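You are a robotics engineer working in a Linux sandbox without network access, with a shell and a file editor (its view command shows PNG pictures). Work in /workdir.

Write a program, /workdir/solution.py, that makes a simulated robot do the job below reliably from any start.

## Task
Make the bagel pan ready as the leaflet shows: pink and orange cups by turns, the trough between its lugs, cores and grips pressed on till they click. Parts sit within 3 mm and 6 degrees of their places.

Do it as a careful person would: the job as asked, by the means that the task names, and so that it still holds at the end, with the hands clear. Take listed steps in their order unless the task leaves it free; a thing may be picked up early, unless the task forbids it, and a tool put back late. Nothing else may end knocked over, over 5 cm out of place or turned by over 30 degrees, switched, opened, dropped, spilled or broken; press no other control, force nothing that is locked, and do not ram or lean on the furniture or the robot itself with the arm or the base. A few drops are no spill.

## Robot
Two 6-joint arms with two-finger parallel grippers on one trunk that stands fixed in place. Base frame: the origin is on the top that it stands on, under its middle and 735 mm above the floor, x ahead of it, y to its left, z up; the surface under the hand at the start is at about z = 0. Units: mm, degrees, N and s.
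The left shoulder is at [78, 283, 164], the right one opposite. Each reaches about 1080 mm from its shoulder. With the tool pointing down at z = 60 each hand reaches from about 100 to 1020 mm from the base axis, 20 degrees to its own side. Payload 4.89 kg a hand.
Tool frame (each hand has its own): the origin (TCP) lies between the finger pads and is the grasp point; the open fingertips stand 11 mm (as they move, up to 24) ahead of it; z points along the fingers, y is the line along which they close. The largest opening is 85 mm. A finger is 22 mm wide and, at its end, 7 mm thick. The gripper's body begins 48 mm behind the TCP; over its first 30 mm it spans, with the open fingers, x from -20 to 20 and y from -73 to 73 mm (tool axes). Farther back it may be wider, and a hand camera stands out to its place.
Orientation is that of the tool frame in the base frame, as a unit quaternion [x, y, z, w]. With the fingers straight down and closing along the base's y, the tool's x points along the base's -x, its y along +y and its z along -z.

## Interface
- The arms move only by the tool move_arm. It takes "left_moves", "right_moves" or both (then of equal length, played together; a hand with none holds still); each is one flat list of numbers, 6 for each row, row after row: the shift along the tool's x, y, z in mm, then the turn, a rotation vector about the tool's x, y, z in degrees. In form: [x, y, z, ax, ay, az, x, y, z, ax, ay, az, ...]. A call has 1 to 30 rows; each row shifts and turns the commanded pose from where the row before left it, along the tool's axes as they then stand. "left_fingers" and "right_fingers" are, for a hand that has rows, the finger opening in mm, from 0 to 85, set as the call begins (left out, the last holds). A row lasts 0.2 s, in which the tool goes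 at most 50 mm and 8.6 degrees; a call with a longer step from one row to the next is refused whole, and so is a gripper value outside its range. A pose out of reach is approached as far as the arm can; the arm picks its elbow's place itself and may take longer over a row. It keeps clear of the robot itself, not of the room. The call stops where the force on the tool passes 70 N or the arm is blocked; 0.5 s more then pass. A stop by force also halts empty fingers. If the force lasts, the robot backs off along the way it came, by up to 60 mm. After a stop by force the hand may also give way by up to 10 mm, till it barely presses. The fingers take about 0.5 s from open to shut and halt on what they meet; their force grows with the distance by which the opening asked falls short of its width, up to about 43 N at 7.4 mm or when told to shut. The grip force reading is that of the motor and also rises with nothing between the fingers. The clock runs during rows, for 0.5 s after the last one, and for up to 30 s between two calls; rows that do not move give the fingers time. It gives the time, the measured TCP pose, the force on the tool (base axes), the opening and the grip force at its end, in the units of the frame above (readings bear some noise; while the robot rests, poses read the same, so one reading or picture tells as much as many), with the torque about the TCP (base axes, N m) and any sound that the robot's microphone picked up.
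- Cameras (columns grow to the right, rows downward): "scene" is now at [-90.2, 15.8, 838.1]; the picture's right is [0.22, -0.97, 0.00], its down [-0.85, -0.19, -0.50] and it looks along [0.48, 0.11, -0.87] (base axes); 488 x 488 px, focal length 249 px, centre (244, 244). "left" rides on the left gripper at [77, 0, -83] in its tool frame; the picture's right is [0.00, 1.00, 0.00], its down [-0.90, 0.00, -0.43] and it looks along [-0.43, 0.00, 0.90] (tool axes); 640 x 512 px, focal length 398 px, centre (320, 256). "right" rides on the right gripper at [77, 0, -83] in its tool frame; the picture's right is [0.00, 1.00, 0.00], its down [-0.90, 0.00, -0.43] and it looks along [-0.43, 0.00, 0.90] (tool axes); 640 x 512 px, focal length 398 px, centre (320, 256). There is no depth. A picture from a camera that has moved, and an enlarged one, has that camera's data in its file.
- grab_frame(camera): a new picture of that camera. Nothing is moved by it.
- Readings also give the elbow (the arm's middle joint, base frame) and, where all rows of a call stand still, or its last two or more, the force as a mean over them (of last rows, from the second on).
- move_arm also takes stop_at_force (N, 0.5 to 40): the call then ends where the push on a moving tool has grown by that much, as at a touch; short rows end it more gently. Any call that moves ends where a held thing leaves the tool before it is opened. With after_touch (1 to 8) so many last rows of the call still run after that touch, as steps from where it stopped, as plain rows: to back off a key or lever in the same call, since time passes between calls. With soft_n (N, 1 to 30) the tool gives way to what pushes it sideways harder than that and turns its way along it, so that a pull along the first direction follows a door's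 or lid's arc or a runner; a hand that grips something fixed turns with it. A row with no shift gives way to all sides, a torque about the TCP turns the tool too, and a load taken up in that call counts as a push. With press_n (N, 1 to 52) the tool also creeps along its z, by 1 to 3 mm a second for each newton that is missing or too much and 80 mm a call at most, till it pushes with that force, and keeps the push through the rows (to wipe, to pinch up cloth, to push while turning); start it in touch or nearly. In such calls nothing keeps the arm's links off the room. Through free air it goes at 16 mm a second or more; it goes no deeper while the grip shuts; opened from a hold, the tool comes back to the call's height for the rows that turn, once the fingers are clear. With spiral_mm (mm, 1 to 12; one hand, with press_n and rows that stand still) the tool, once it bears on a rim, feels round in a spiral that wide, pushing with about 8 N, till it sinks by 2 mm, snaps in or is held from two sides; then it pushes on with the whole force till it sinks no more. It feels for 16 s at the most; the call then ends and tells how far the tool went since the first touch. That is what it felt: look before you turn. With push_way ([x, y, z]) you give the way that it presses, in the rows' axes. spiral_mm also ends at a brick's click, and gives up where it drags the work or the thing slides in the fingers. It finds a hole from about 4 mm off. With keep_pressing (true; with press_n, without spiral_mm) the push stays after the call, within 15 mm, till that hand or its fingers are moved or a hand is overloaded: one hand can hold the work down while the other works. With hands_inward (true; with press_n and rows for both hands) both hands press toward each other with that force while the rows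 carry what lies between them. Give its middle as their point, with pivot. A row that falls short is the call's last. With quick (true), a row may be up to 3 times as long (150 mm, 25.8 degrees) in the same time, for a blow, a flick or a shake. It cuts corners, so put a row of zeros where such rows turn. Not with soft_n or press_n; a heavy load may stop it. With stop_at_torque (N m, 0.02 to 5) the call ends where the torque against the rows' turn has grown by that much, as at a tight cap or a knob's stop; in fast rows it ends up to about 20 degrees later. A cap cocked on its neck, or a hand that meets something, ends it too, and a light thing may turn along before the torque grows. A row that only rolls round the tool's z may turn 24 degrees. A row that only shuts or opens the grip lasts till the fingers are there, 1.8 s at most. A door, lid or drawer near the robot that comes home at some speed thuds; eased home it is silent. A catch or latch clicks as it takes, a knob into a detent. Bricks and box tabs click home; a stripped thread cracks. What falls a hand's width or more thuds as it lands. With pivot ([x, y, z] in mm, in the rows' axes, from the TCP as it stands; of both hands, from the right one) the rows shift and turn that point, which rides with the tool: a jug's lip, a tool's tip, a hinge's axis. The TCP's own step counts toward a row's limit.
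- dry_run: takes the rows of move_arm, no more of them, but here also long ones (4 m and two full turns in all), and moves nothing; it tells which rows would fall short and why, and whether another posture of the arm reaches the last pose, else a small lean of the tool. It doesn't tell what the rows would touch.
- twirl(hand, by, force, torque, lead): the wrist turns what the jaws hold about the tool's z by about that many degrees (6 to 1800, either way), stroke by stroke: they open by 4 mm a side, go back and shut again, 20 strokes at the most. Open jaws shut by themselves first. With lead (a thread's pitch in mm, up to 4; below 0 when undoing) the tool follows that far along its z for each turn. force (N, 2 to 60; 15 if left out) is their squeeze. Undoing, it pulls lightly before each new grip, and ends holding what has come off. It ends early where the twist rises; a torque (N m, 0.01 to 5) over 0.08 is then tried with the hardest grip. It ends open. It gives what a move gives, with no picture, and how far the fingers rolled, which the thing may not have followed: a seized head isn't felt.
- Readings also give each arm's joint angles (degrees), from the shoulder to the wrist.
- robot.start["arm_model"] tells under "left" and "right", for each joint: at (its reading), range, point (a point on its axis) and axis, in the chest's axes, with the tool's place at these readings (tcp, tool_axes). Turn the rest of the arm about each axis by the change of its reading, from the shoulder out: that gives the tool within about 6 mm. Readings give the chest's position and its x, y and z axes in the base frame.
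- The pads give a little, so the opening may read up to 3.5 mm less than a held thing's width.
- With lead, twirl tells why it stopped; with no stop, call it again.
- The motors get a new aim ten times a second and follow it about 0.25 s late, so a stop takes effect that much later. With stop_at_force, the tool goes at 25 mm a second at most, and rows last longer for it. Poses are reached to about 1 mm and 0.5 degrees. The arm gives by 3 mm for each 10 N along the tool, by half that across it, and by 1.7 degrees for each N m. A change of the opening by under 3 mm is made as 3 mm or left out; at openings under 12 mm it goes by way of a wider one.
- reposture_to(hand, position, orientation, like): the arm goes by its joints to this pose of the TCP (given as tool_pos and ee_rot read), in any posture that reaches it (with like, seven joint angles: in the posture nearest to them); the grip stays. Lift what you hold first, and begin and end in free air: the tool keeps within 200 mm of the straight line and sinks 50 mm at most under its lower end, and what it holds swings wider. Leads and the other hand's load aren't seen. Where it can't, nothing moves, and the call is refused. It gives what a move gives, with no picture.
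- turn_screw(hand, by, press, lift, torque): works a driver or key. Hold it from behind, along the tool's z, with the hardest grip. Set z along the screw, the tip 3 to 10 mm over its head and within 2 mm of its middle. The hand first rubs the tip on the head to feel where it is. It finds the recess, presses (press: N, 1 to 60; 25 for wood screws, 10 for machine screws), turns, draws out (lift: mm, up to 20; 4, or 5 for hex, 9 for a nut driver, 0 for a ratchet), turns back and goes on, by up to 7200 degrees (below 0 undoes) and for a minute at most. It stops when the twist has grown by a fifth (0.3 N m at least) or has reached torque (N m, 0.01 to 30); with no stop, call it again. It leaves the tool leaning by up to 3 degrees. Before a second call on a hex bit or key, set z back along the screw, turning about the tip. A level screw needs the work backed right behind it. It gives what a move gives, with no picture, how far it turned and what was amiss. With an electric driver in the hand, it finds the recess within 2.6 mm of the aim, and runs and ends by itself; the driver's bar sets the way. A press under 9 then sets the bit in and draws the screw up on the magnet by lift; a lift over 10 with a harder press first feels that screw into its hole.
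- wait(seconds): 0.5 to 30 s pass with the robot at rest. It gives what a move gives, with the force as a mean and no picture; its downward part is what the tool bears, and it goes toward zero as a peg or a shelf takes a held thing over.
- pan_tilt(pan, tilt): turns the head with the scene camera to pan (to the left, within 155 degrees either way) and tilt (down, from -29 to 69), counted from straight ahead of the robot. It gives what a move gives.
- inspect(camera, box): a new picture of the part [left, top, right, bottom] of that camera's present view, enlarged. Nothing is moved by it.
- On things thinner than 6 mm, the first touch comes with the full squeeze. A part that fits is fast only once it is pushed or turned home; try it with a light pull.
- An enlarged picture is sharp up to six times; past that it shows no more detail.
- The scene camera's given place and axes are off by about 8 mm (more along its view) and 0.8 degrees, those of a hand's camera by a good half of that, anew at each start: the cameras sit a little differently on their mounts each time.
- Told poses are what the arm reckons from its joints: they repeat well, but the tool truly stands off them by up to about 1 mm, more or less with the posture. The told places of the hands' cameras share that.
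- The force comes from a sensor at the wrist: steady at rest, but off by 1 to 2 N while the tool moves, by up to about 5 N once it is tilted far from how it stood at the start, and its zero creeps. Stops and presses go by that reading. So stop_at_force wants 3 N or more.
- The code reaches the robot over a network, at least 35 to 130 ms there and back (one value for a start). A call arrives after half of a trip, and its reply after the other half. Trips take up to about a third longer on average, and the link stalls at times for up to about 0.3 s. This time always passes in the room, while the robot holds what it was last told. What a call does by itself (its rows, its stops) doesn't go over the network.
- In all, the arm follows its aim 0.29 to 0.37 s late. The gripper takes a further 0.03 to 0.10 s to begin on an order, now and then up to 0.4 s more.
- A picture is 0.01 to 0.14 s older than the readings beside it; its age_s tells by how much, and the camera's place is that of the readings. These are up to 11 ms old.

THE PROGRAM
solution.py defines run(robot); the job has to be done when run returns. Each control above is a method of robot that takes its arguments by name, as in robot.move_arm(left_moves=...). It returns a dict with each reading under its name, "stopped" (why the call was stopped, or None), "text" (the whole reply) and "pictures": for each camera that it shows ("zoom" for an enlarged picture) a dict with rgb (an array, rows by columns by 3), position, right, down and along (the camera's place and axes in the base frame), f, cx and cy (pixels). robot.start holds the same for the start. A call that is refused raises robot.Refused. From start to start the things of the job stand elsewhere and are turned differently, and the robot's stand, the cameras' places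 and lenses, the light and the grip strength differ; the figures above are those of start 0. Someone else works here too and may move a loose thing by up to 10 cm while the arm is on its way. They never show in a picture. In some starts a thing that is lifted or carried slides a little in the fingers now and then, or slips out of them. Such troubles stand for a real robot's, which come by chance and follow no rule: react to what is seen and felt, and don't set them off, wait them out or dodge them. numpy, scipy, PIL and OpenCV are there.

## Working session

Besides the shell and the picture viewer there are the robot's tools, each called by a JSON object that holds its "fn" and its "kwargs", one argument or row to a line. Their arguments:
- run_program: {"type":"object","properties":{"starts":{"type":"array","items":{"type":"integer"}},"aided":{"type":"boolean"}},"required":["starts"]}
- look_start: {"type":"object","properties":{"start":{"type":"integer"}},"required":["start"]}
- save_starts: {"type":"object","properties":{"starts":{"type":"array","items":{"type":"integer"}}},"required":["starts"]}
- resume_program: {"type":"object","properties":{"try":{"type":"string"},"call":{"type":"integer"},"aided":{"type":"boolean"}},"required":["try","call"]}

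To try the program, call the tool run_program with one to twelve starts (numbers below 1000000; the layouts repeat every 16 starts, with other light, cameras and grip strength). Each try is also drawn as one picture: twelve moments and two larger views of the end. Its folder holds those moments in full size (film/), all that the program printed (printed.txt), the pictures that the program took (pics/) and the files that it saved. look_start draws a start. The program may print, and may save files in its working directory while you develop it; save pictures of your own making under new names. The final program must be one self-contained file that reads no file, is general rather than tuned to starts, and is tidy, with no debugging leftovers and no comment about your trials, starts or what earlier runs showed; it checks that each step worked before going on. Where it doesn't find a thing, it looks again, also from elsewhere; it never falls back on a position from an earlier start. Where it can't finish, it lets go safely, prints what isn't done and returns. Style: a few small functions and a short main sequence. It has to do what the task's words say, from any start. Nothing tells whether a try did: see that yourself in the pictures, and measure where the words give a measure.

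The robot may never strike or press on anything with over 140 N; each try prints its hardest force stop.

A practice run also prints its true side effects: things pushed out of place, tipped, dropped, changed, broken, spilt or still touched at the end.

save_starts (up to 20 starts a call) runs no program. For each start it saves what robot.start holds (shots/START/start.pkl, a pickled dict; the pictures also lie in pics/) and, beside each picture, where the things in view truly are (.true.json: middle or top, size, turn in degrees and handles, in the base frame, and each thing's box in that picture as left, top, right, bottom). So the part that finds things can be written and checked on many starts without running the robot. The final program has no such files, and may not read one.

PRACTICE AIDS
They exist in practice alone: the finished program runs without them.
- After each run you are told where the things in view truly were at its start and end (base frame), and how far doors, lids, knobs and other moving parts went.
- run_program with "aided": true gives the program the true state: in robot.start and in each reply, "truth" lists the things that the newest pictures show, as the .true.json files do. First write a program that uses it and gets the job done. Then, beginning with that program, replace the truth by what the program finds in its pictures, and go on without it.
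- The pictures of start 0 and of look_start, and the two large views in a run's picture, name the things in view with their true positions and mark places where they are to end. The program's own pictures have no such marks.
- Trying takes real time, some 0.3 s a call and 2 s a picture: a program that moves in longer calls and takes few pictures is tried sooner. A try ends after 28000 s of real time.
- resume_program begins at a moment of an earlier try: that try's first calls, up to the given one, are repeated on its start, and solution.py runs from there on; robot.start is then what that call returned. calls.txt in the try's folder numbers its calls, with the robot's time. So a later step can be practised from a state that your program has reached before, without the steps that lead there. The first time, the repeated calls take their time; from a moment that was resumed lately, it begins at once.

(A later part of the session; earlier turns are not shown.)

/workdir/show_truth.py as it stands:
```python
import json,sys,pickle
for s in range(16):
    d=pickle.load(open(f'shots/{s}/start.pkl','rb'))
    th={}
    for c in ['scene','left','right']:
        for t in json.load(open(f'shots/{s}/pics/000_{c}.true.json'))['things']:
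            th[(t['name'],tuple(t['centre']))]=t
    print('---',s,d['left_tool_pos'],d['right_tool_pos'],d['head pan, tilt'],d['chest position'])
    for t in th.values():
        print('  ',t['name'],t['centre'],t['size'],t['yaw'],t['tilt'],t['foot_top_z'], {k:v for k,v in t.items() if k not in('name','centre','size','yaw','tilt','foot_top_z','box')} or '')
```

View /workdir/pics/all_scene.png

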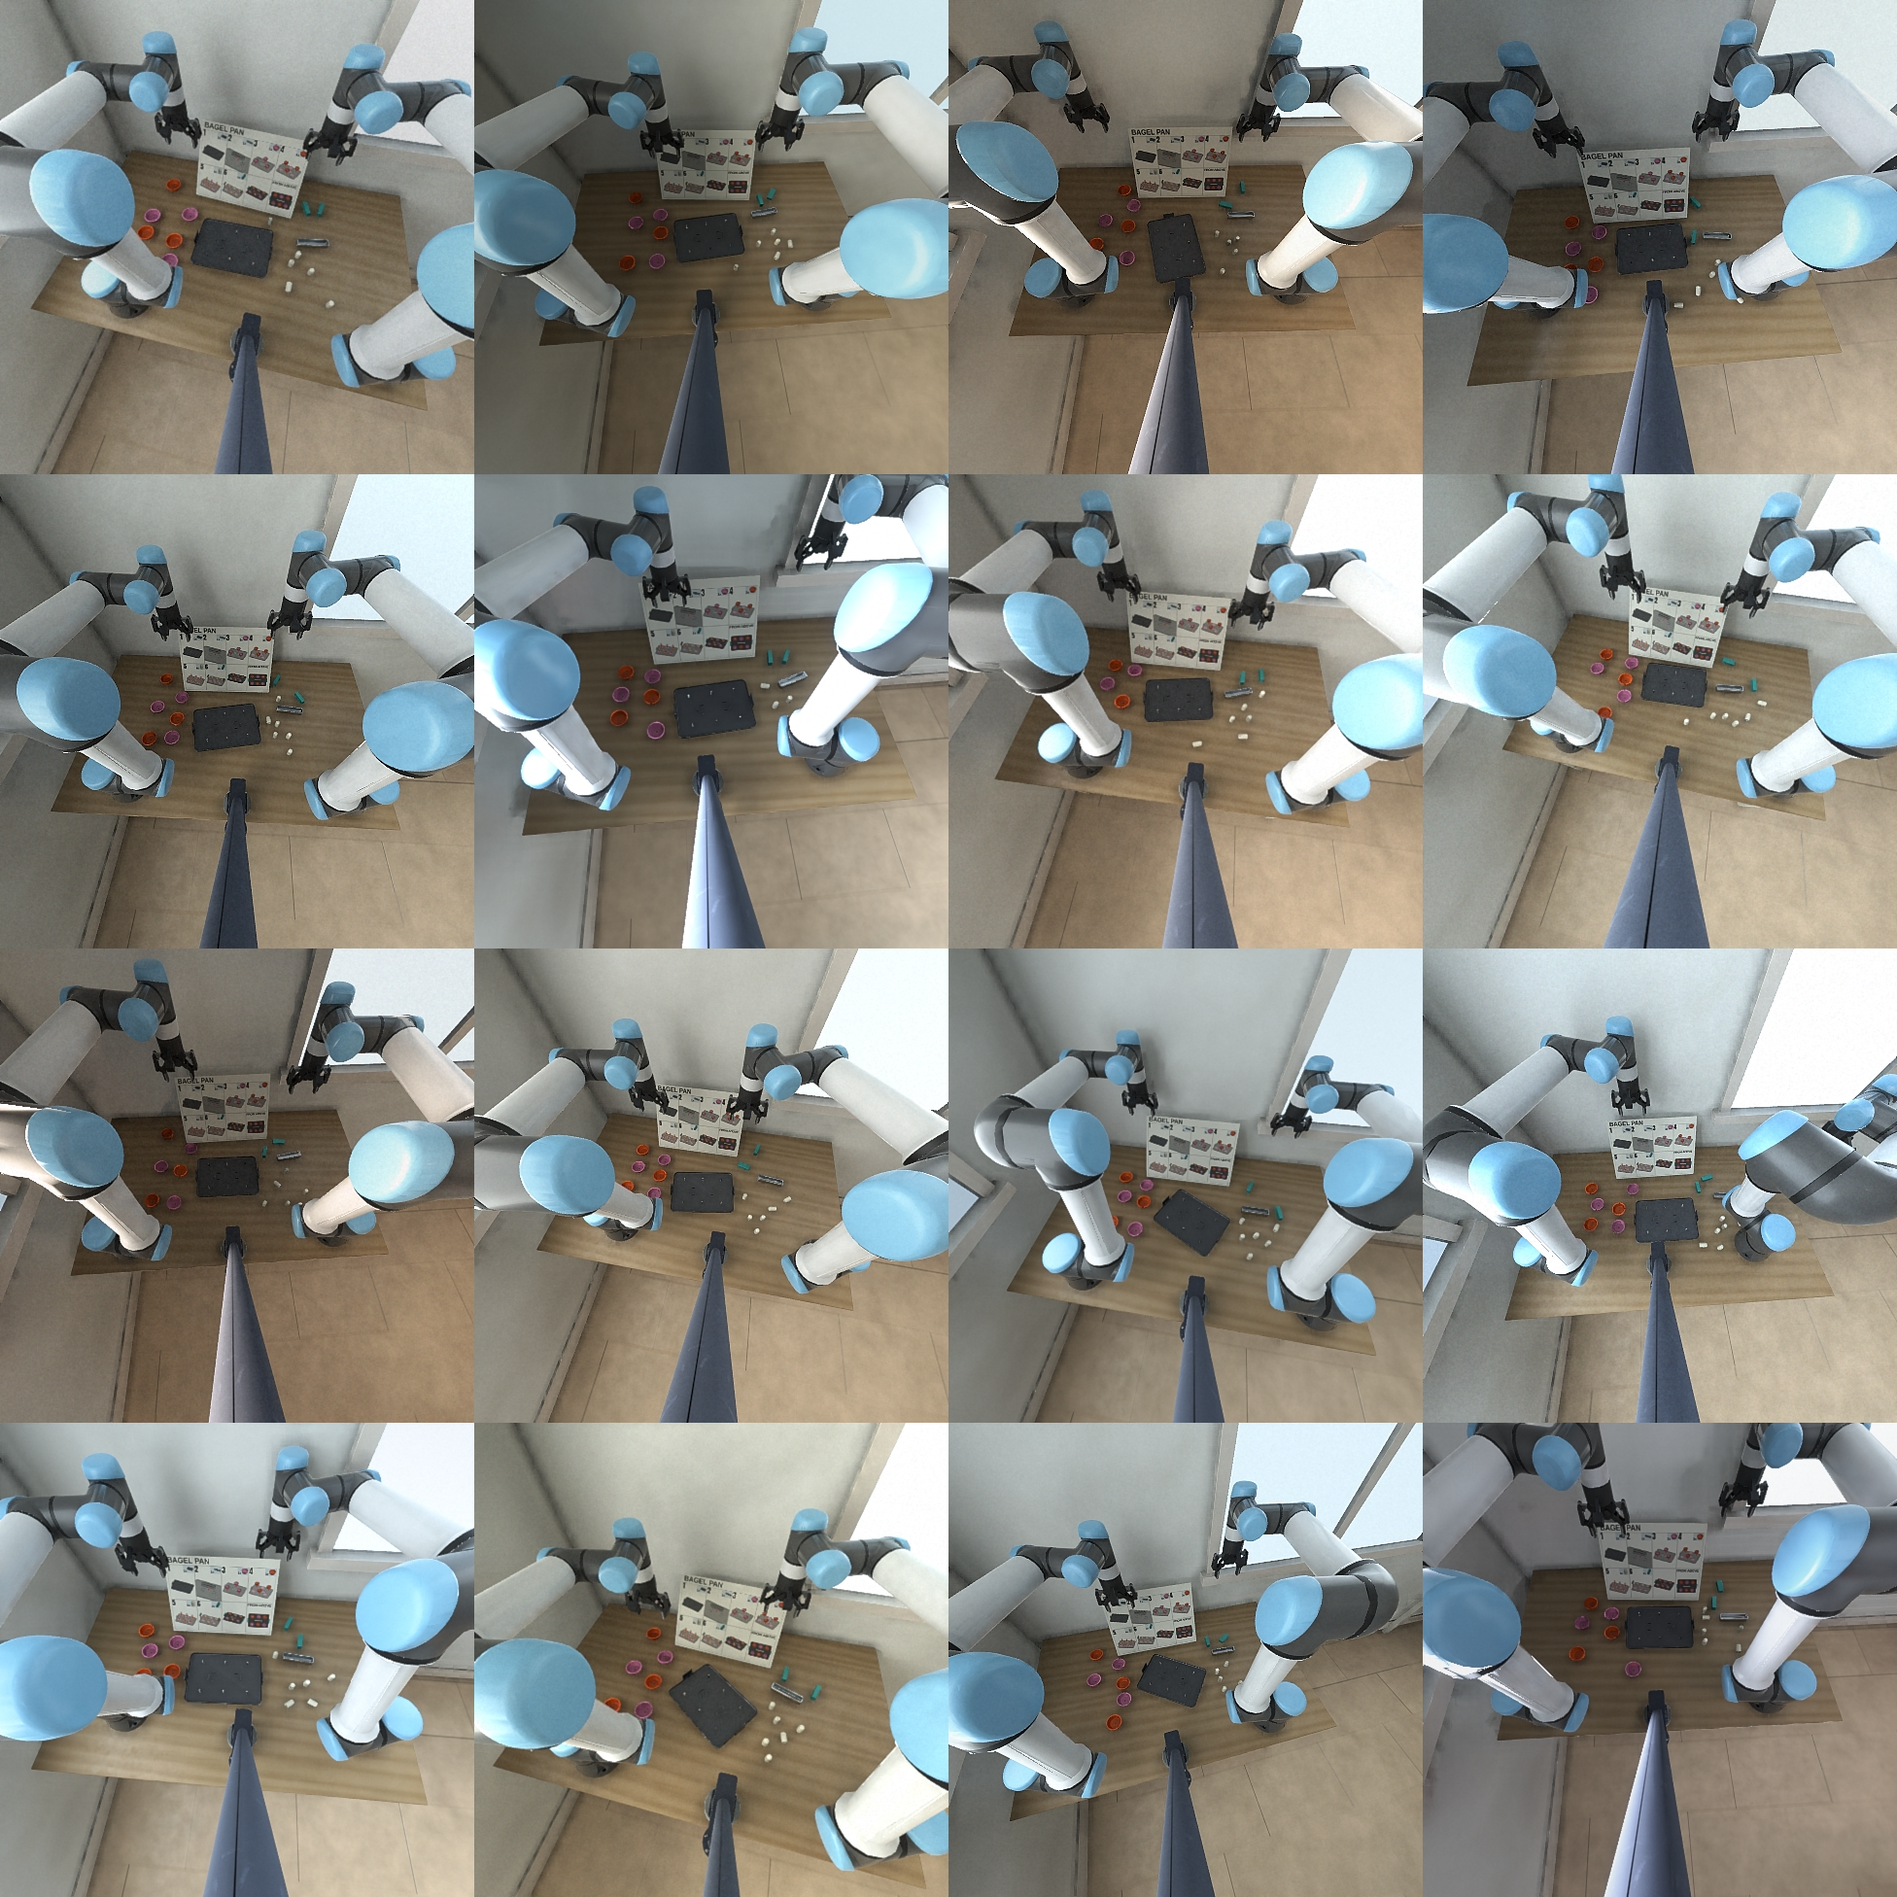

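```bash
cd /workdir; python3 show_truth.py | sed -n '150,400p' | grep -v "ring cup"; python3 show_truth.py | grep "ring cup" | awk '{print $4,$5,$6,$11}' | sort -t[ -k2 -n | (head -8; tail -8); python3 show_truth.py | grep "ring cup" | awk '{print $11}' | sort | uniq -c
cat > solution.py <<'E'
import numpy as np
from PIL import Image
def run(robot):
    r = robot.inspect(camera="scene", box=[195,115,320,230])
    Image.fromarray(r["pictures"]["zoom"]["rgb"]).save("leaf.png")
    print({k:v for k,v in r["pictures"]["zoom"].items() if k!='rgb'}, r["pictures"]["zoom"]["rgb"].shape)
    print(r["text"]); print(r.keys())
    for i,b in enumerate([[200,130,260,190],[255,135,315,195],[195,160,255,220],[250,165,310,225],[190,210,290,295],[285,235,355,320],[135,205,210,280]]):
        r = robot.inspect(camera="scene", box=b)
        Image.fromarray(r["pictures"]["zoom"]["rgb"]).save(f"z{i}.png")
    r = robot.move_arm(right_moves=[10,0,0,0,0,0])
    print(r["text"]); print(r.keys(), r["pictures"].keys())
    print(robot.start.get("truth"))
    print(dir(robot))
E
```

```text
   steam trough [405.0, -227.0, 12.0] [120.0, 28.0, 24.0] -91.0 0 [0.0, 24.0] 
   centre core [272.0, -168.0, 17.0] [19.0, 19.0, 34.0] -107.0 0 [0.0, 34.0] 
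   centre core [196.0, -198.0, 17.0] [19.0, 19.0, 34.0] -72.0 0 [0.0, 34.0] 
   centre core [260.0, -274.0, 17.0] [19.0, 19.0, 34.0] -55.0 0 [0.0, 34.0] 
   centre core [347.0, -169.0, 17.0] [19.0, 19.0, 34.0] -111.0 0 [0.0, 34.0] 
   centre core [287.0, -227.0, 17.0] [19.0, 19.0, 34.0] -65.0 0 [0.0, 34.0] 
   centre core [340.0, -317.0, 10.0] [19.0, 19.0, 34.0] -26.0 90 [0.0, 19.0] 
   handle grip [537.0, -209.0, 13.0] [18.0, 62.0, 26.0] -110.0 0 [0.0, 26.0] 
   handle grip [411.0, -333.0, 13.0] [18.0, 62.0, 26.0] -82.0 0 [0.0, 26.0] 
--- 11 [556.3, 74.0, 333.2] [359.9, -672.1, 255.1] [-3.2, 60.2] [0.0, -0.1, 164.0]
   bagel pan [200.0, -46.0, 20.0] [296.0, 208.0, 40.0] -90.0 0 [0.0, 40.0] 
   steam trough [298.0, -355.0, 12.0] [120.0, 28.0, 24.0] -96.0 0 [0.0, 24.0] 
   centre core [68.0, -202.0, 10.0] [19.0, 19.0, 34.0] -94.0 90 [0.0, 19.0] 
   handle grip [415.0, -285.0, 9.0] [18.0, 62.0, 26.0] 16.0 90 [0.0, 18.0] 
   handle grip [357.0, -225.0, 13.0] [18.0, 62.0, 26.0] -89.0 0 [0.0, 26.0] 
   leaflet [542.0, -5.0, 133.0] [420.0, 193.0, 265.0] -89.0 0 [0.0, 265.0] 
--- 12 [448.3, 337.3, 291.2] [593.0, -75.0, 259.7] [5.6, 64.4] [-0.1, 0.1, 164.0]
   bagel pan [215.0, 83.0, 20.0] [296.0, 208.0, 40.0] -88.0 0 [0.0, 40.0] 
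   steam trough [315.0, -203.0, 12.0] [120.0, 28.0, 24.0] -96.0 0 [0.0, 24.0] 
   centre core [131.0, -167.0, 10.0] [19.0, 19.0, 34.0] -53.0 90 [0.0, 19.0] 
   centre core [139.0, -252.0, 10.0] [19.0, 19.0, 34.0] -116.0 90 [0.0, 19.0] 
   centre core [213.0, -232.0, 17.0] [19.0, 19.0, 34.0] -115.0 0 [0.0, 34.0] 
   centre core [325.0, -113.0, 17.0] [19.0, 19.0, 34.0] -95.0 0 [0.0, 34.0] 
   centre core [195.0, -176.0, 17.0] [19.0, 19.0, 34.0] -80.0 0 [0.0, 34.0] 
   centre core [244.0, -329.0, 17.0] [19.0, 19.0, 34.0] -115.0 0 [0.0, 34.0] 
   handle grip [481.0, -168.0, 13.0] [18.0, 62.0, 26.0] -114.0 0 [0.0, 26.0] 
   handle grip [397.0, -216.0, 13.0] [18.0, 62.0, 26.0] -98.0 0 [0.0, 26.0] 
   leaflet [516.0, 116.0, 133.0] [420.0, 193.0, 265.0] -89.0 0 [0.0, 265.0] 
--- 13 [484.4, 356.8, 247.3] [555.7, -70.7, 280.3] [11.9, 54.8] [-0.2, -0.1, 163.9]
   bagel pan [322.0, 104.0, 20.0] [296.0, 208.0, 40.0] 54.0 0 [0.0, 40.0] 
   steam trough [416.0, -164.0, 12.0] [120.0, 28.0, 24.0] -110.0 0 [0.0, 24.0] 
   centre core [215.0, -104.0, 17.0] [19.0, 19.0, 34.0] -107.0 0 [0.0, 34.0] 
   centre core [165.0, -119.0, 17.0] [19.0, 19.0, 34.0] -58.0 0 [0.0, 34.0] 
   centre core [288.0, -217.0, 17.0] [19.0, 19.0, 34.0] -107.0 0 [0.0, 34.0] 
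   centre core [300.0, -135.0, 17.0] [19.0, 19.0, 34.0] -99.0 0 [0.0, 34.0] 
   centre core [352.0, -115.0, 17.0] [19.0, 19.0, 34.0] -71.0 0 [0.0, 34.0] 
   centre core [247.0, -164.0, 10.0] [19.0, 19.0, 34.0] 12.0 90 [0.0, 19.0] 
   handle grip [501.0, -155.0, 13.0] [18.0, 62.0, 26.0] -99.0 0 [0.0, 26.0] 
   handle grip [444.0, -272.0, 13.0] [18.0, 62.0, 26.0] -111.0 0 [0.0, 26.0] 
--- 14 [552.7, 94.7, 290.2] [602.0, -373.4, 333.6] [-14.1, 58.0] [0.1, 0.0, 164.0]
   bagel pan [330.0, -56.0, 20.0] [296.0, 208.0, 40.0] -124.0 0 [0.0, 40.0] 
   steam trough [420.0, -344.0, 12.0] [120.0, 28.0, 24.0] -92.0 0 [0.0, 24.0] 
   handle grip [499.0, -283.0, 13.0] [18.0, 62.0, 26.0] -95.0 0 [0.0, 26.0] 
   handle grip [503.0, -380.0, 9.0] [18.0, 62.0, 26.0] -146.0 90 [0.0, 18.0] 
   leaflet [623.0, -21.0, 133.0] [420.0, 193.0, 265.0] -91.0 0 [0.0, 265.0] 
--- 15 [546.5, 127.5, 330.6] [644.4, -316.8, 308.5] [-2.8, 68.0] [0.1, 0.1, 164.1]
   bagel pan [380.0, -27.0, 20.0] [296.0, 208.0, 40.0] -92.0 0 [0.0, 40.0] 
   steam trough [403.0, -355.0, 12.0] [120.0, 28.0, 24.0] -93.0 0 [0.0, 24.0] 
   centre core [412.0, -236.0, 10.0] [19.0, 19.0, 34.0] -89.0 90 [0.0, 19.0] 
   centre core [292.0, -213.0, 17.0] [19.0, 19.0, 34.0] -89.0 0 [0.0, 34.0] 
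   centre core [256.0, -352.0, 10.0] [19.0, 19.0, 34.0] -11.0 90 [0.0, 19.0] 
   centre core [339.0, -214.0, 17.0] [19.0, 19.0, 34.0] -97.0 0 [0.0, 34.0] 
   centre core [343.0, -373.0, 17.0] [19.0, 19.0, 34.0] -79.0 0 [0.0, 34.0] 
   handle grip [483.0, -280.0, 13.0] [18.0, 62.0, 26.0] -98.0 0 [0.0, 26.0] 
   handle grip [579.0, -323.0, 9.0] [18.0, 62.0, 26.0] -89.0 90 [0.0, 18.0] 
   leaflet [621.0, -11.0, 133.0] [420.0, 193.0, 265.0] -94.0 0 [0.0, 265.0] 
[57.0, 247.0, 12.0] 0
[153.0, 329.0, 12.0] 0
[172.0, 178.0, 12.0] 0
[175.0, 230.0, 12.0] 0
[176.0, 314.0, 12.0] 0
[180.0, 229.0, 12.0] 0
[183.0, 88.0, 12.0] 0
[184.0, 223.0, 12.0] 0
     93 0
```

{"fn": "run_program", "kwargs": {
  "starts": [0],
  "aided": true
}}

```text
start 0: the program ran to its end; ended at 3 s after 9 calls; force stops 0; side effects: none; picture: runs/002_start0/film.png
truly, at the start (base frame, mm): bagel pan middle [328.0, 120.0, 20.0], turned -89.0 degrees; pink ring cup middle [205.0, 333.0, 12.0], turned -88.0 degrees; orange ring cup middle [292.0, 346.0, 12.0], turned 108.0 degrees; pink ring cup middle [383.0, 471.0, 12.0], turned -90.0 degrees; orange ring cup middle [302.0, 466.0, 12.0], turned 92.0 degrees; pink ring cup middle [424.0, 325.0, 12.0], turned -93.0 degrees; orange ring cup middle [558.0, 445.0, 12.0], turned -92.0 degrees; steam trough middle [406.0, -175.0, 12.0], turned -80.0 degrees; centre core middle [304.0, -105.0, 17.0], turned -119.0 degrees; centre core middle [212.0, -107.0, 10.0], turned 176.0 degrees; centre core middle [183.0, -250.0, 17.0], turned -112.0 degrees; centre core middle [469.0, 1.0, 17.0], turned -114.0 degrees; centre core middle [286.0, -179.0, 17.0], turned -68.0 degrees; centre core middle [345.0, -126.0, 17.0], turned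 -87.0 degrees; handle grip middle [565.0, -137.0, 13.0], turned -69.0 degrees; handle grip middle [575.0, -196.0, 13.0], turned -99.0 degrees
truly, at the end (base frame, mm): bagel pan middle [328.0, 120.0, 20.0], turned -89.0 degrees; pink ring cup middle [205.0, 333.0, 12.0], turned -88.0 degrees; orange ring cup middle [292.0, 346.0, 12.0], turned 108.0 degrees; pink ring cup middle [383.0, 471.0, 12.0], turned -90.0 degrees; orange ring cup middle [302.0, 466.0, 12.0], turned 92.0 degrees; pink ring cup middle [424.0, 325.0, 12.0], turned -93.0 degrees; orange ring cup middle [558.0, 445.0, 12.0], turned -92.0 degrees; steam trough middle [406.0, -175.0, 12.0], turned -80.0 degrees; centre core middle [304.0, -105.0, 17.0], turned -119.0 degrees; centre core middle [212.0, -107.0, 10.0], turned 176.0 degrees; centre core middle [183.0, -250.0, 17.0], turned -112.0 degrees; centre core middle [469.0, 1.0, 17.0], turned -114.0 degrees; centre core middle [286.0, -179.0, 17.0], turned -68.0 degrees; centre core middle [345.0, -126.0, 17.0], turned -87.0 degrees; handle grip middle [565.0, -137.0, 13.0], turned -69.0 degrees; handle grip middle [575.0, -196.0, 13.0], turned -99.0 degrees
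0, 333.0, 12.0], 'size': [63.0, 61.0, 24.0], 'yaw': -88.0, 'tilt': 0, 'foot_top_z': [0.0, 24.0]}, {'name': 'orange ring cup', 'centre': [292.0, 346.0, 12.0], 'size': [63.0, 61.0, 24.0], 'yaw': 108.0, 'tilt': 0, 'foot_top_z': [0.0, 24.0]}, {'name': 'pink ring cup', 'centre': [383.0, 471.0, 12.0], 'size': [63.0, 61.0, 24.0], 'yaw': -90.0, 'tilt': 0, 'foot_top_z': [0.0, 24.0]}, {'name': 'orange ring cup', 'centre': [302.0, 466.0, 12.0], 'size': [63.0, 61.0, 24.0], 'yaw': 92.0, 'tilt': 0, 'foot_top_z': [0.0, 24.0]}, {'name': 'pink ring cup', 'centre': [424.0, 325.0, 12.0], 'size': [63.0, 61.0, 24.0], 'yaw': -93.0, 'tilt': 0, 'foot_top_z': [0.0, 24.0]}, {'name': 'orange ring cup', 'centre': [558.0, 445.0, 12.0], 'size': [63.0, 61.0, 24.0], 'yaw': -92.0, 'tilt': 0, 'foot_top_z': [0.0, 24.0]}, {'name': 'steam trough', 'centre': [406.0, -175.0, 12.0], 'size': [120.0, 28.0, 24.0], 'yaw': -80.0, 'tilt': 0, 'foot_top_z': [0.0, 24.0]}, {'name': 'centre core', 'centre': [304.0, -105.0, 17.0], 'size': [19.0, 19.0, 34.0], 'yaw': -119.0, 'tilt': 0, 'foot_top_z': [0.0, 34.0]}, {'name': 'centre core', 'centre': [212.0, -107.0, 10.0], 'size': [19.0, 19.0, 34.0], 'yaw': 176.0, 'tilt': 90, 'foot_top_z': [0.0, 19.0]}, {'name': 'centre core', 'centre': [183.0, -250.0, 17.0], 'size': [19.0, 19.0, 34.0], 'yaw': -112.0, 'tilt': 0, 'foot_top_z': [0.0, 34.0]}, {'name': 'centre core', 'centre': [469.0, 1.0, 17.0], 'size': [19.0, 19.0, 34.0], 'yaw': -114.0, 'tilt': 0, 'foot_top_z': [0.0, 34.0]}, {'name': 'centre core', 'centre': [286.0, -179.0, 17.0], 'size': [19.0, 19.0, 34.0], 'yaw': -68.0, 'tilt': 0, 'foot_top_z': [0.0, 34.0]}, {'name': 'centre core', 'centre': [345.0, -126.0, 17.0], 'size': [19.0, 19.0, 34.0], 'yaw': -87.0, 'tilt': 0, 'foot_top_z': [0.0, 34.0]}, {'name': 'handle grip', 'centre':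 [565.0, -137.0, 13.0], 'size': [18.0, 62.0, 26.0], 'yaw': -69.0, 'tilt': 0, 'foot_top_z': [0.0, 26.0]}, {'name': 'handle grip', 'centre': [575.0, -196.0, 13.0], 'size': [18.0, 62.0, 26.0], 'yaw': -99.0, 'tilt': 0, 'foot_top_z': [0.0, 26.0]}]
['Refused', '__class__', '__delattr__', '__dict__', '__dir__', '__doc__', '__eq__', '__firstlineno__', '__format__', '__ge__', '__getattr__', '__getattribute__', '__getstate__', '__gt__', '__hash__', '__init__', '__init_subclass__', '__le__', '__lt__', '__module__', '__ne__', '__new__', '__reduce__', '__reduce_ex__', '__repr__', '__setattr__', '__sizeof__', '__static_attributes__', '__str__', '__subclasshook__', '__weakref__', '_answer', '_n', 'start']
```

```bash
cd /workdir; ls -R runs/002_start0; cut -c1-400 runs/002_start0/printed.txt; cat runs/002_start0/calls.txt
```

```text
runs/002_start0:
calls.txt
film
film.png
leaf.png
pics
printed.txt
solution.py
z0.png
z1.png
z2.png
z3.png
z4.png
z5.png
z6.png

runs/002_start0/film:
00_0s.png
01_0s.png
02_0s.png
03_0s.png
04_0s.png
05_0s.png
06_3s.png
07_3s.png
08_3s.png
09_3s.png
10_3s.png
11_3s.png

runs/002_start0/pics:
000_left.json
000_left.png
000_right.json
000_right.png
000_scene.json
000_scene.png
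001_zoom.json
001_zoom.png
002_zoom.json
002_zoom.png
003_zoom.json
003_zoom.png
004_zoom.json
004_zoom.png
005_zoom.json
005_zoom.png
006_zoom.json
006_zoom.png
007_zoom.json
007_zoom.png
008_zoom.json
008_zoom.png
{'position': array([-90.2,  15.8, 838.1]), 'right': array([ 0.222, -0.975,  0.   ]), 'down': array([-0.8466, -0.1928, -0.496 ]), 'along': array([ 0.4836,  0.1101, -0.8683]), 'f': 973.4, 'cx': 191.3, 'cy': 523.1, 'age_s': 0.029} (488, 488, 3)
3.90 times; it has an f, cx and cy of its own
dict_keys(['stopped', 'text', '3.90 times; it has an f, cx and cy of its own', 'truth', 'pictures'])
time_s: 2.5
left_tool_pos: [538.4, 347.6, 278.6]
left_ee_rot: [0.0, 1.0, -0.001, 0.0]
left_contact_force: [-0.4, -0.1, -0.3]
left_torque: [0.01, -0.05, -0.01]
left_gripper_width: 85.3
left_gripper_force: 0.1
left_joint angles: [-7.5, -2.9, 0.0, 102.8, 100.0, 89.9, -7.5]
left_elbow: [40.1, 410.1, 588.9]
right_tool_pos: [537.4, -121.6, 295.1]
right_ee_rot: [0.0, 1.0, 0.001, 0.001]
right_contact_force: [0.4, -0.3, 0.1]
right_torque: [0.06, 0.06, 0.01]
right_gripper_width: 85.3
right_gripper_force: 0.0
right_joint angles: [18.2, 7.8, 0.0, 89.3, 97.2, 90.0, 18.2]
right_elbow: [112.0, -395.1, 584.8]
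right joints allow a turn about the tool's z of: [150.0, -190.0]
chest position: [0.0, -0.1, 163.8]
chest axes: [[1.0, 0.0, 0.0], [0.0, 1.0, 0.0], [0.0, 0.0, 1.0]]
head pan, tilt: [12.8, 60.3]
dict_keys(['stopped', 'text', 'time_s', 'left_tool_pos', 'left_ee_rot', 'left_contact_force', 'left_torque', 'left_gripper_width', 'left_gripper_force', 'left_joint angles', 'left_elbow', 'right_tool_pos', 'right_ee_rot', 'right_contact_force', 'right_torque', 'right_gripper_width', 'right_gripper_force', 'right_joint angles', 'right_elbow', "right joints allow a turn about the tool's z of", 'ches
[{'name': 'bagel pan', 'centre': [328.0, 120.0, 20.0], 'size': [296.0, 208.0, 40.0], 'yaw': -89.0, 'tilt': 0, 'foot_top_z': [0.0, 40.0]}, {'name': 'pink ring cup', 'centre': [205.0, 333.0, 12.0], 'size': [63.0, 61.0, 24.0], 'yaw': -88.0, 'tilt': 0, 'foot_top_z': [0.0, 24.0]}, {'name': 'orange ring cup', 'centre': [292.0, 346.0, 12.0], 'size': [63.0, 61.0, 24.0], 'yaw': 108.0, 'tilt': 0, 'foot_top_
['Refused', '__class__', '__delattr__', '__dict__', '__dir__', '__doc__', '__eq__', '__firstlineno__', '__format__', '__ge__', '__getattr__', '__getattribute__', '__getstate__', '__gt__', '__hash__', '__init__', '__init_subclass__', '__le__', '__lt__', '__module__', '__ne__', '__new__', '__reduce__', '__reduce_ex__', '__repr__', '__setattr__', '__sizeof__', '__static_attributes__', '__str__', '__s
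1 0.1 s inspect
2 0.2 s inspect
3 0.4 s inspect
4 0.6 s inspect
5 0.8 s inspect
6 1.0 s inspect
7 1.2 s inspect
8 1.4 s inspect
9 2.5 s move_arm
```

View /workdir/runs/002_start0/film.png

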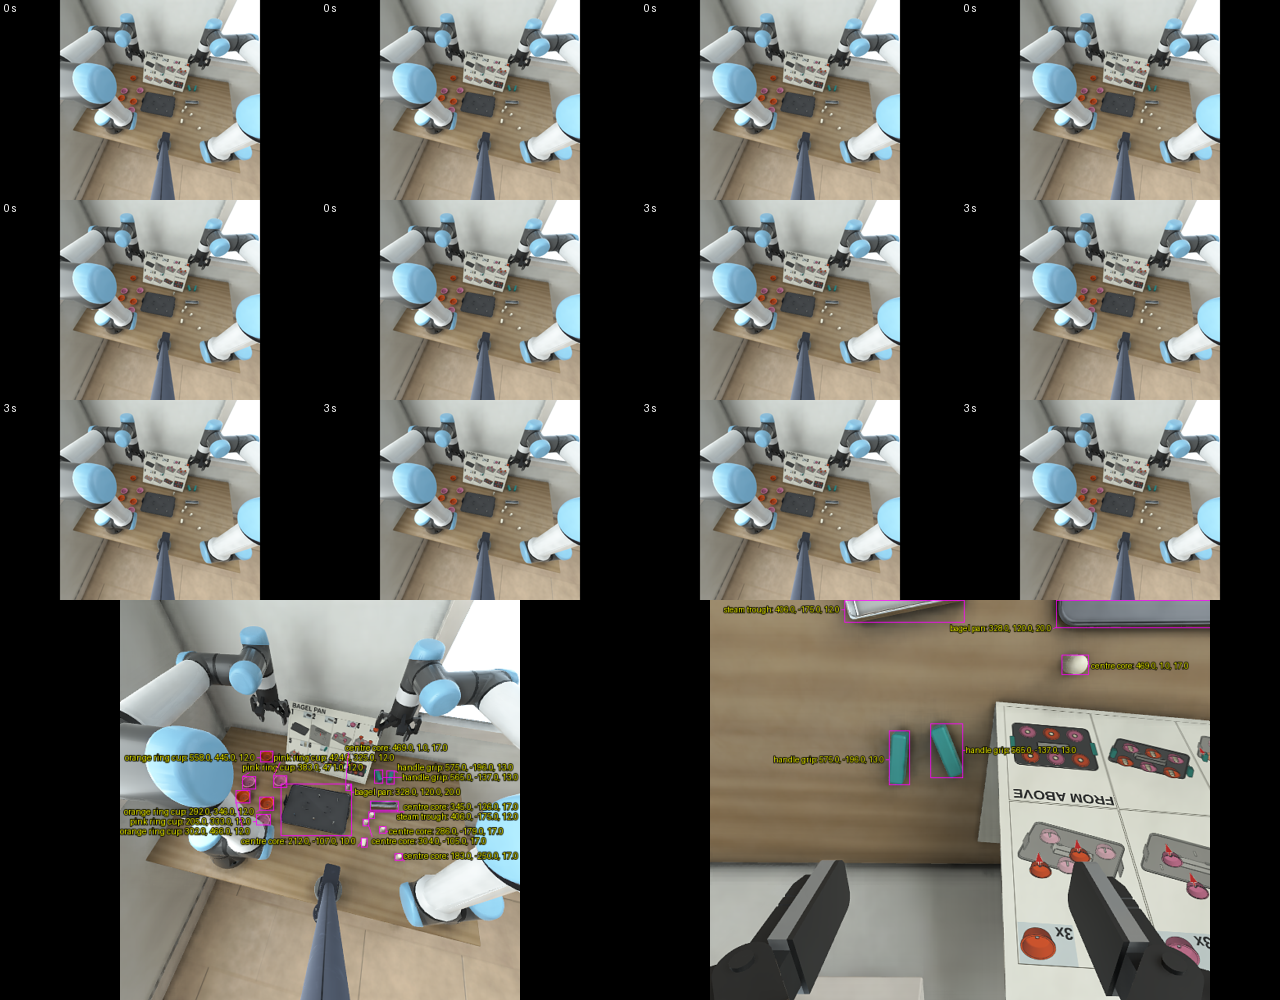

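```bash
cd /workdir; grep -n "^dict_keys" runs/002_start0/printed.txt | tail -1 | cut -c380-; cat > mont.py <<'E'
import sys
from PIL import Image, ImageDraw
out=sys.argv[1]; n=int(sys.argv[2]); fs=sys.argv[3:]
sc=1
if fs[0].startswith('s='): sc=float(fs[0][2:]); fs=fs[1:]
ims=[Image.open(f).convert('RGB') for f in fs]
ims=[i.resize((int(i.width*sc),int(i.height*sc)),Image.LANCZOS) for i in ims]
w=max(i.width for i in ims); h=max(i.height for i in ims)
W=Image.new('RGB',(w*n,h*((len(ims)+n-1)//n)))
d=ImageDraw.Draw(W)
for k,i in enumerate(ims):
    W.paste(i,((k%n)*w,(k//n)*h)); d.text(((k%n)*w+3,(k//n)*h+3),fs[k].split('/')[-1],fill=(255,255,0))
W.save(out)
E
python3 mont.py pics/m.png 4 runs/002_start0/leaf.png runs/002_start0/z*.png
```

```text
 the tool's z of", 'chest position', 'chest axes', 'head pan, tilt', 'truth', 'pictures']) dict_keys([])
```

View /workdir/pics/m.png

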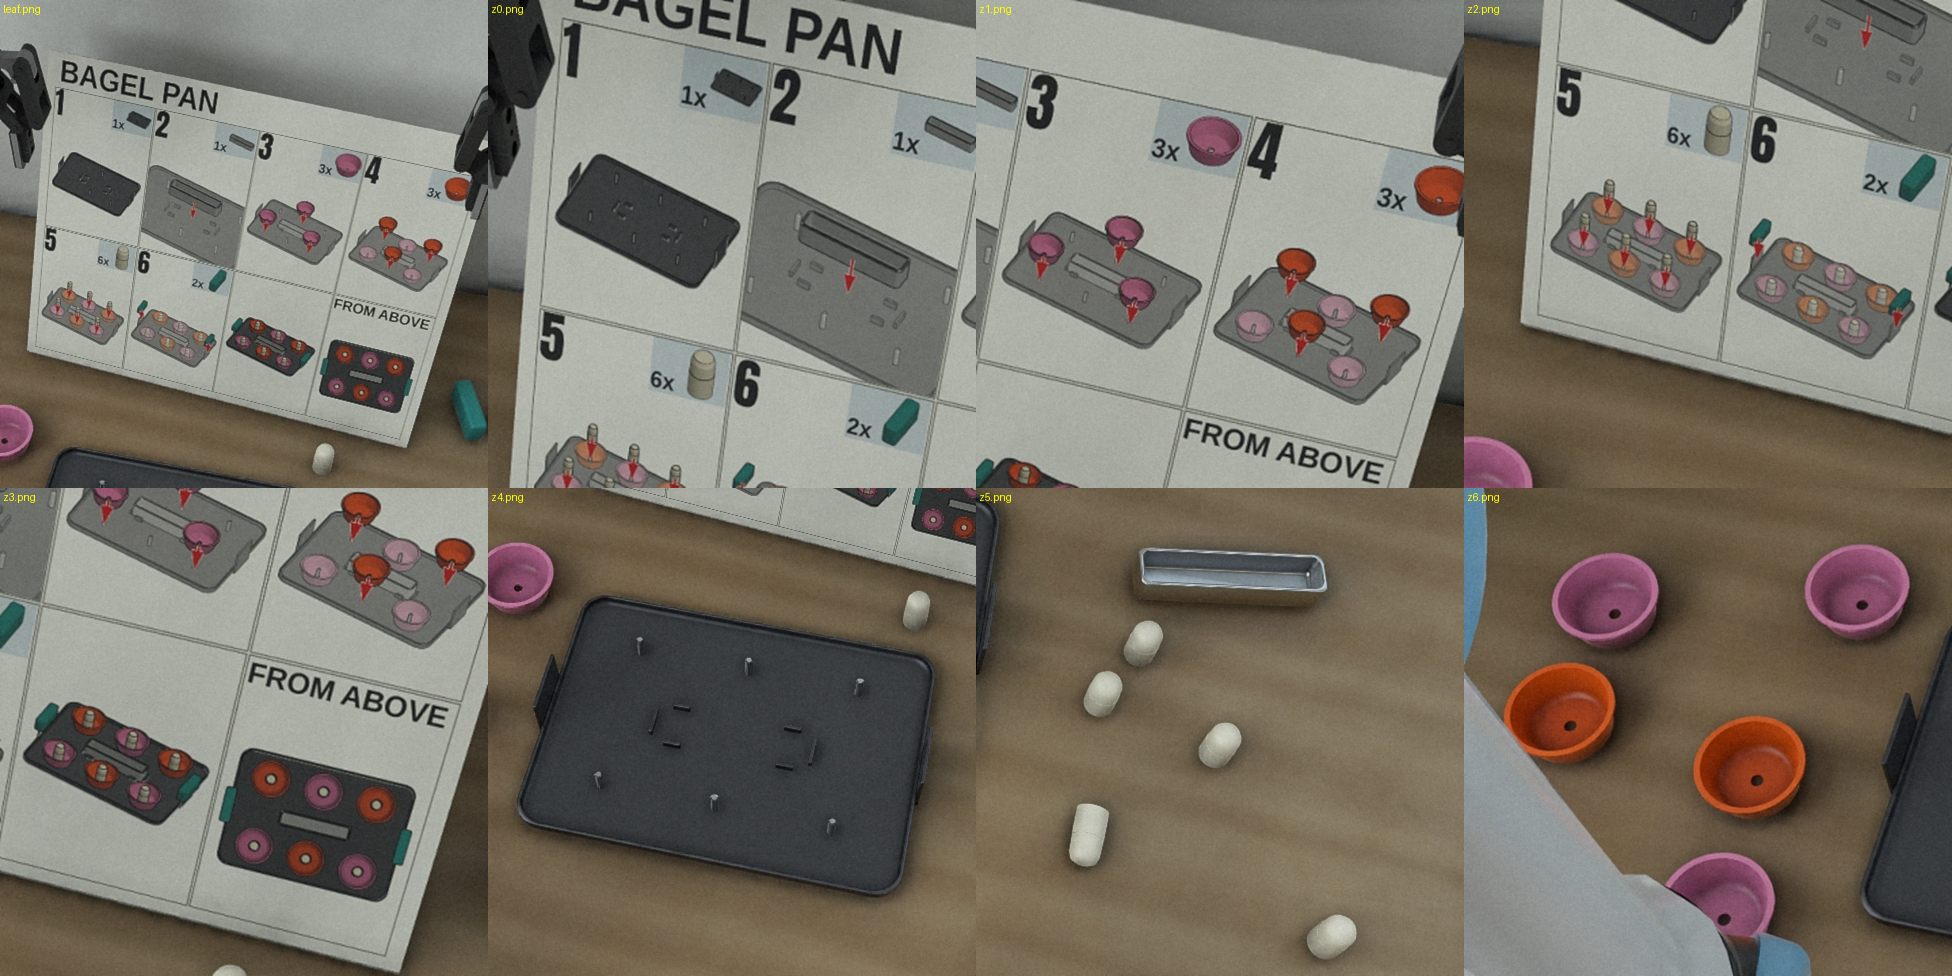

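```bash
mkdir -p /workdir/dev; cd /workdir; cat > dev/base.py <<'E'
import numpy as np, cv2, pickle
from scipy.spatial.transform import Rotation as Rot
from PIL import Image

DOWN = np.array([[-1.,0,0],[0,1,0],[0,0,-1]])
def rz(a): return Rot.from_euler('z',a,degrees=True).as_matrix()
def ry(a): return Rot.from_euler('y',a,degrees=True).as_matrix()
def rx(a): return Rot.from_euler('x',a,degrees=True).as_matrix()
def ori(yaw=0,tilt=0): return rz(yaw)@DOWN@ry(tilt)
class Bot:
    def __init__(s,robot):
        s.r=robot; s.last=robot.start; s.log=[]
    def pose(s,h):
        return np.array(s.last[h+'_tool_pos']), Rot.from_quat(s.last[h+'_ee_rot']).as_matrix()
    def rows(s,h,way,step=45,turn=8):
        p,R=s.pose(h); out=[]
        for q,Q in way:
            q=np.array(q,float); rv=Rot.from_matrix(R.T@Q).as_rotvec()
            n=max(1,int(np.ceil(max(np.linalg.norm(q-p)/step,np.degrees(np.linalg.norm(rv))/turn))))
            for i in range(n):
                out.append(list(R.T@(q-p)/n)+list(np.degrees(rv)/n)); R=R@Rot.from_rotvec(rv/n).as_matrix()
            p=q
        return out
    def send(s,h,rows,fingers=None,**kw):
        for i in range(0,len(rows),30):
            a={h+'_moves':[float(v) for r in rows[i:i+30] for v in r]}
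            if fingers is not None: a[h+'_fingers']=fingers
            s.last=s.r.move_arm(**a,**kw)
            if s.last['stopped']: print('STOPPED',s.last['stopped']); break
        return s.last
    def go(s,h,p,R,fingers=None,step=45,turn=8,**kw):
        r=s.send(h,s.rows(h,[(p,R)],step,turn),fingers,**kw)
        q,Q=s.pose(h)
        print(h,'go',np.round(p,1),'err',np.round(q-p,1),np.round(Rot.from_matrix(R.T@Q).as_rotvec(degrees=True),2),'F',r[h+'_contact_force'],'w',r[h+'_gripper_width'],r[h+'_gripper_force'],r[h+'_joint angles'],'t',r['time_s'], extra(r))
        return r
    def shot(s,h,name,box=None):
        if box is None: pic=s.r.grab_frame(camera=h)['pictures'][h]
        else: pic=s.r.inspect(camera=h,box=[int(b) for b in box])['pictures']['zoom']
        Image.fromarray(pic['rgb']).save(name+'.png')
        d=dict(pic); d['hand']=h
        if h!='scene': d['pose']=s.pose(h)
        pickle.dump(d,open(name+'.pkl','wb'))
        return d
    def zoom_at(s,h,pic,P,name,half=53):
        u,v=proj(pic,P); u=np.clip(u,half*1.25,640-half*1.25); v=np.clip(v,half,512-half)
        return s.shot(h,name,[u-half*1.25,v-half,u+half*1.25,v+half])
def extra(r):
    return [l for l in r['text'].split('\n') if not l.startswith(('left_','right_','chest','head','time_s','left joints','right joints'))]
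def proj(pic,P):
    d=np.array(P,float)-pic['position']
    z=d@pic['along']
    return np.stack([pic['cx']+pic['f']*(d@pic['right'])/z, pic['cy']+pic['f']*(d@pic['down'])/z],-1)
CAM=np.array([77.,0,-83]); ALONG=np.array([-.4306,0,.9026])
def view_pose(P,R,dist):
    return np.array(P,float)-R@(CAM+ALONG*dist)
E
cat > dev/e1.py <<'E'
def run(robot):
    b=Bot(robot)
    b.go('left',[450,400,380],ori(0))
    b.go('right',[450,-150,380],ori(0))
    R=ori(0,25.5); print(R@ALONG)
    R=ori(0,25.5) if (R@ALONG)[2]<-.99 else ori(0,-25.5)
    b.go('right',view_pose([328,120,0],R,330),R)
    p=b.shot('right','a_top')
    b.zoom_at('right',p,[328,120,0],'a_lugs',90)
    b.zoom_at('right',p,[328,-25,20],'a_tab')
    b.zoom_at('right',p,[388,30,10],'a_pin')
    R=ori(0)
    b.go('right',view_pose([300,60,0],R,230),R)
    p=b.shot('right','b_obl')
    b.zoom_at('right',p,[268,30,10],'b_pin')
    b.zoom_at('right',p,[328,-25,20],'b_tab',70)
    b.zoom_at('right',p,[328,70,0],'b_lugs')
    b.go('right',view_pose([260,-130,0],R,230),R)
    p=b.shot('right','c_obl')
    b.zoom_at('right',p,[212,-107,10],'c_lying')
    b.zoom_at('right',p,[304,-105,17],'c_stand')
    b.zoom_at('right',p,[406,-175,12],'c_trough',110)
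    R=ori(-90)
    b.go('right',view_pose([300,-30,20],R,200)+[0,0,30],R)
    p=b.shot('right','d_obl')
    b.zoom_at('right',p,[328,-25,20],'d_tab',90)
    R=ori(0)
    b.go('right',view_pose([520,-200,0],R,200),R)
    p=b.shot('right','e_obl')
    b.zoom_at('right',p,[570,-165,13],'e_grips',90)
    b.go('left',view_pose([400,360,0],R,200),R)
    p=b.shot('left','f_obl')
    b.zoom_at('left',p,[424,325,12],'f_cup',70)
    b.go('left',[450,300,400],ori(0))
    b.go('right',[450,-200,400],ori(0))
    R=ori(-60,-40) if (ori(-60,-40)@ALONG)[2]>-.8 else ori(-60,40)
    b.go('left',[450,200,400],R)
    b.shot('left','g_other')
    R=ori(150,-40) if (ori(-60,-40)@ALONG)[2]>-.8 else ori(150,40)
    b.go('right',[450,-200,400],ori(100))
    b.go('right',[450,-200,400],R)
    b.shot('right','h_other')
E
cat dev/base.py dev/e1.py > solution.py
```

```text
(no output)
```

{"fn": "run_program", "kwargs": {
  "starts": [0]
}}

```text
start 0: the program ran to its end; ended at 35 s after 33 calls; force stops 0; side effects: none; picture: runs/003_start0/film.png
truly, at the start (base frame, mm): bagel pan middle [328.0, 120.0, 20.0], turned -89.0 degrees; pink ring cup middle [205.0, 333.0, 12.0], turned -88.0 degrees; orange ring cup middle [292.0, 346.0, 12.0], turned 108.0 degrees; pink ring cup middle [383.0, 471.0, 12.0], turned -90.0 degrees; orange ring cup middle [302.0, 466.0, 12.0], turned 92.0 degrees; pink ring cup middle [424.0, 325.0, 12.0], turned -93.0 degrees; orange ring cup middle [558.0, 445.0, 12.0], turned -92.0 degrees; steam trough middle [406.0, -175.0, 12.0], turned -80.0 degrees; centre core middle [304.0, -105.0, 17.0], turned -119.0 degrees; centre core middle [212.0, -107.0, 10.0], turned 176.0 degrees; centre core middle [183.0, -250.0, 17.0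], turned -112.0 degrees; centre core middle [469.0, 1.0, 17.0], turned -114.0 degrees; centre core middle [286.0, -179.0, 17.0], turned -68.0 degrees; centre core middle [345.0, -126.0, 17.0], turned -87.0 degrees; handle grip middle [565.0, -137.0, 13.0], turned -69.0 degrees; handle grip middle [575.0, -196.0, 13.0], turned -99.0 degrees
truly, at the end (base frame, mm): bagel pan middle [328.0, 120.0, 20.0], turned -89.0 degrees; pink ring cup middle [205.0, 333.0, 12.0], turned -88.0 degrees; orange ring cup middle [292.0, 346.0, 12.0], turned 108.0 degrees; pink ring cup middle [383.0, 471.0, 12.0], turned -90.0 degrees; orange ring cup middle [302.0, 466.0, 12.0], turned 92.0 degrees; pink ring cup middle [424.0, 325.0, 12.0], turned -93.0 degrees; orange ring cup middle [558.0, 445.0, 12.0], turned -92.0 degrees; steam trough middle [406.0, -175.0, 12.0], turned -80.0 degrees; centre core middle [304.0, -105.0, 17.0], turned -119.0 degrees; centre core middle [212.0, -107.0, 10.0], turned 176.0 degrees; centre core middle [183.0, -250.0, 17.0], turned -112.0 degrees; centre core middle [469.0, 1.0, 17.0], turned -114.0 degrees; centre core middle [286.0, -179.0, 17.0], turned -68.0 degrees; centre core middle [345.0, -126.0, 17.0], turned -87.0 degrees; handle grip middle [565.0, -137.0, 13.0], turned -69.0 degrees; handle grip middle [575.0, -196.0, 13.0], turned -99.0 degrees
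left go [450 400 380] err [-0.3 -0.2 -0.4] [ 0.11 -0.23  0.  ] F [0.1, -0.4, 0.2] w 85.3 0.1 [-17.2, -16.9, 0.0, 99.5, 82.8, 89.8, -17.2] t 1.5 []
right go [ 450 -150  380] err [-0.3 -0.3  0.5] [-0.23 -0.34  0.  ] F [0.3, -0.1, 0.5] w 85.3 0.0 [18.2, -5.0, 0.0, 90.0, 85.3, 89.9, 18.2] t 2.9 []
[ 7.39074619e-05  0.00000000e+00 -1.00005156e+00]
right go [361.7 120.  222. ] err [-0.9 -0.4 -1.3] [0.45 0.27 0.1 ] F [0.2, -0.3, 0.7] w 85.3 0.1 [41.7, 25.7, 0.0, 75.1, 80.8, 73.5, 38.8] t 5.3 []
right go [278.   60.  124.6] err [0.1 0.3 1.1] [-0.23  0.23  0.  ] F [0.3, -0.4, 0.2] w 85.3 0.1 [50.7, 11.0, 0.0, 112.0, 122.9, 89.6, 50.6] t 8.0 []
right go [ 238.  -130.   124.6] err [-0.8 -0.1 -0.8] [ 0.    0.   -0.11] F [0.3, 0.1, 0.6] w 85.3 0.0 [35.4, -16.6, 0.0, 138.2, 121.5, 90.0, 35.3] t 10.8 []
right go [300.  -20.9 147.5] err [ 0.5 -0.2  0.3] [0.16 0.   0.32] F [-0.2, 0.1, 0.3] w 85.3 0.1 [42.1, 1.2, 0.0, 119.3, 120.4, 89.9, 132.4] t 15.0 []
right go [ 510.9 -200.    97.5] err [0.5 0.  1.3] [ 0.   -0.46 -0.11] F [0.3, 0.1, 0.6] w 85.3 0.1 [10.5, 10.1, 0.0, 118.1, 128.5, 90.1, 10.4] t 18.8 []
left go [390.9 360.   97.5] err [-0.1  0.   0.3] [0. 0. 0.] F [0.1, -0.6, 0.3] w 85.3 0.0 [-13.2, -14.2, 0.0, 141.3, 127.0, 90.0, -13.2] t 21.4 []
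left go [450 300 400] err [0.3 0.1 0.3] [ 0.   -0.11  0.  ] F [0.1, 0.3, -0.4] w 85.3 0.1 [-2.1, -13.8, 0.0, 94.2, 80.5, 90.0, -2.1] t 24.2 []
right go [ 450 -200  400] err [1.3 0.2 0.1] [0.23 0.11 0.  ] F [0.3, -0.1, 0.3] w 85.3 0.1 [12.1, -7.9, 0.0, 89.5, 81.4, 90.1, 12.0] t 26.4 []
left go [450 200 400] err [0.1 0.4 0.3] [-0.04 -0.06  0.02] F [0.4, 0.3, 1.3] w 85.3 0.1 [-9.3, -27.0, 0.0, 114.9, 104.4, 53.0, -63.8] t 28.9 []
right go [ 450 -200  400] err [-0.3  0.5 -0.1] [0.16 0.01 0.02] F [0.2, -0.4, 0.1] w 85.3 0.0 [12.1, -8.3, 0.0, 89.9, 81.7, 90.0, -87.9] t 32.5 []
right go [ 450 -200  400] err [ 0.  -0.8  0.7] [ 0.05  0.03 -0.05] F [-0.3, 0.3, 0.1] w 85.3 0.1 [0.8, 7.8, 0.0, 73.5, 45.5, 70.7, -155.5] t 34.8 []
```

```bash
cd /workdir; r=runs/003_start0; python3 mont.py pics/m.png 3 $r/a_*.png $r/b_obl.png $r/b_pin.png $r/b_tab.png $r/b_lugs.png $r/d_tab.png; python3 mont.py pics/m2.png 3 $r/c_*.png $r/e_grips.png $r/f_*.png $r/g_*.png $r/h_*.png
```

```text
(no output)
```

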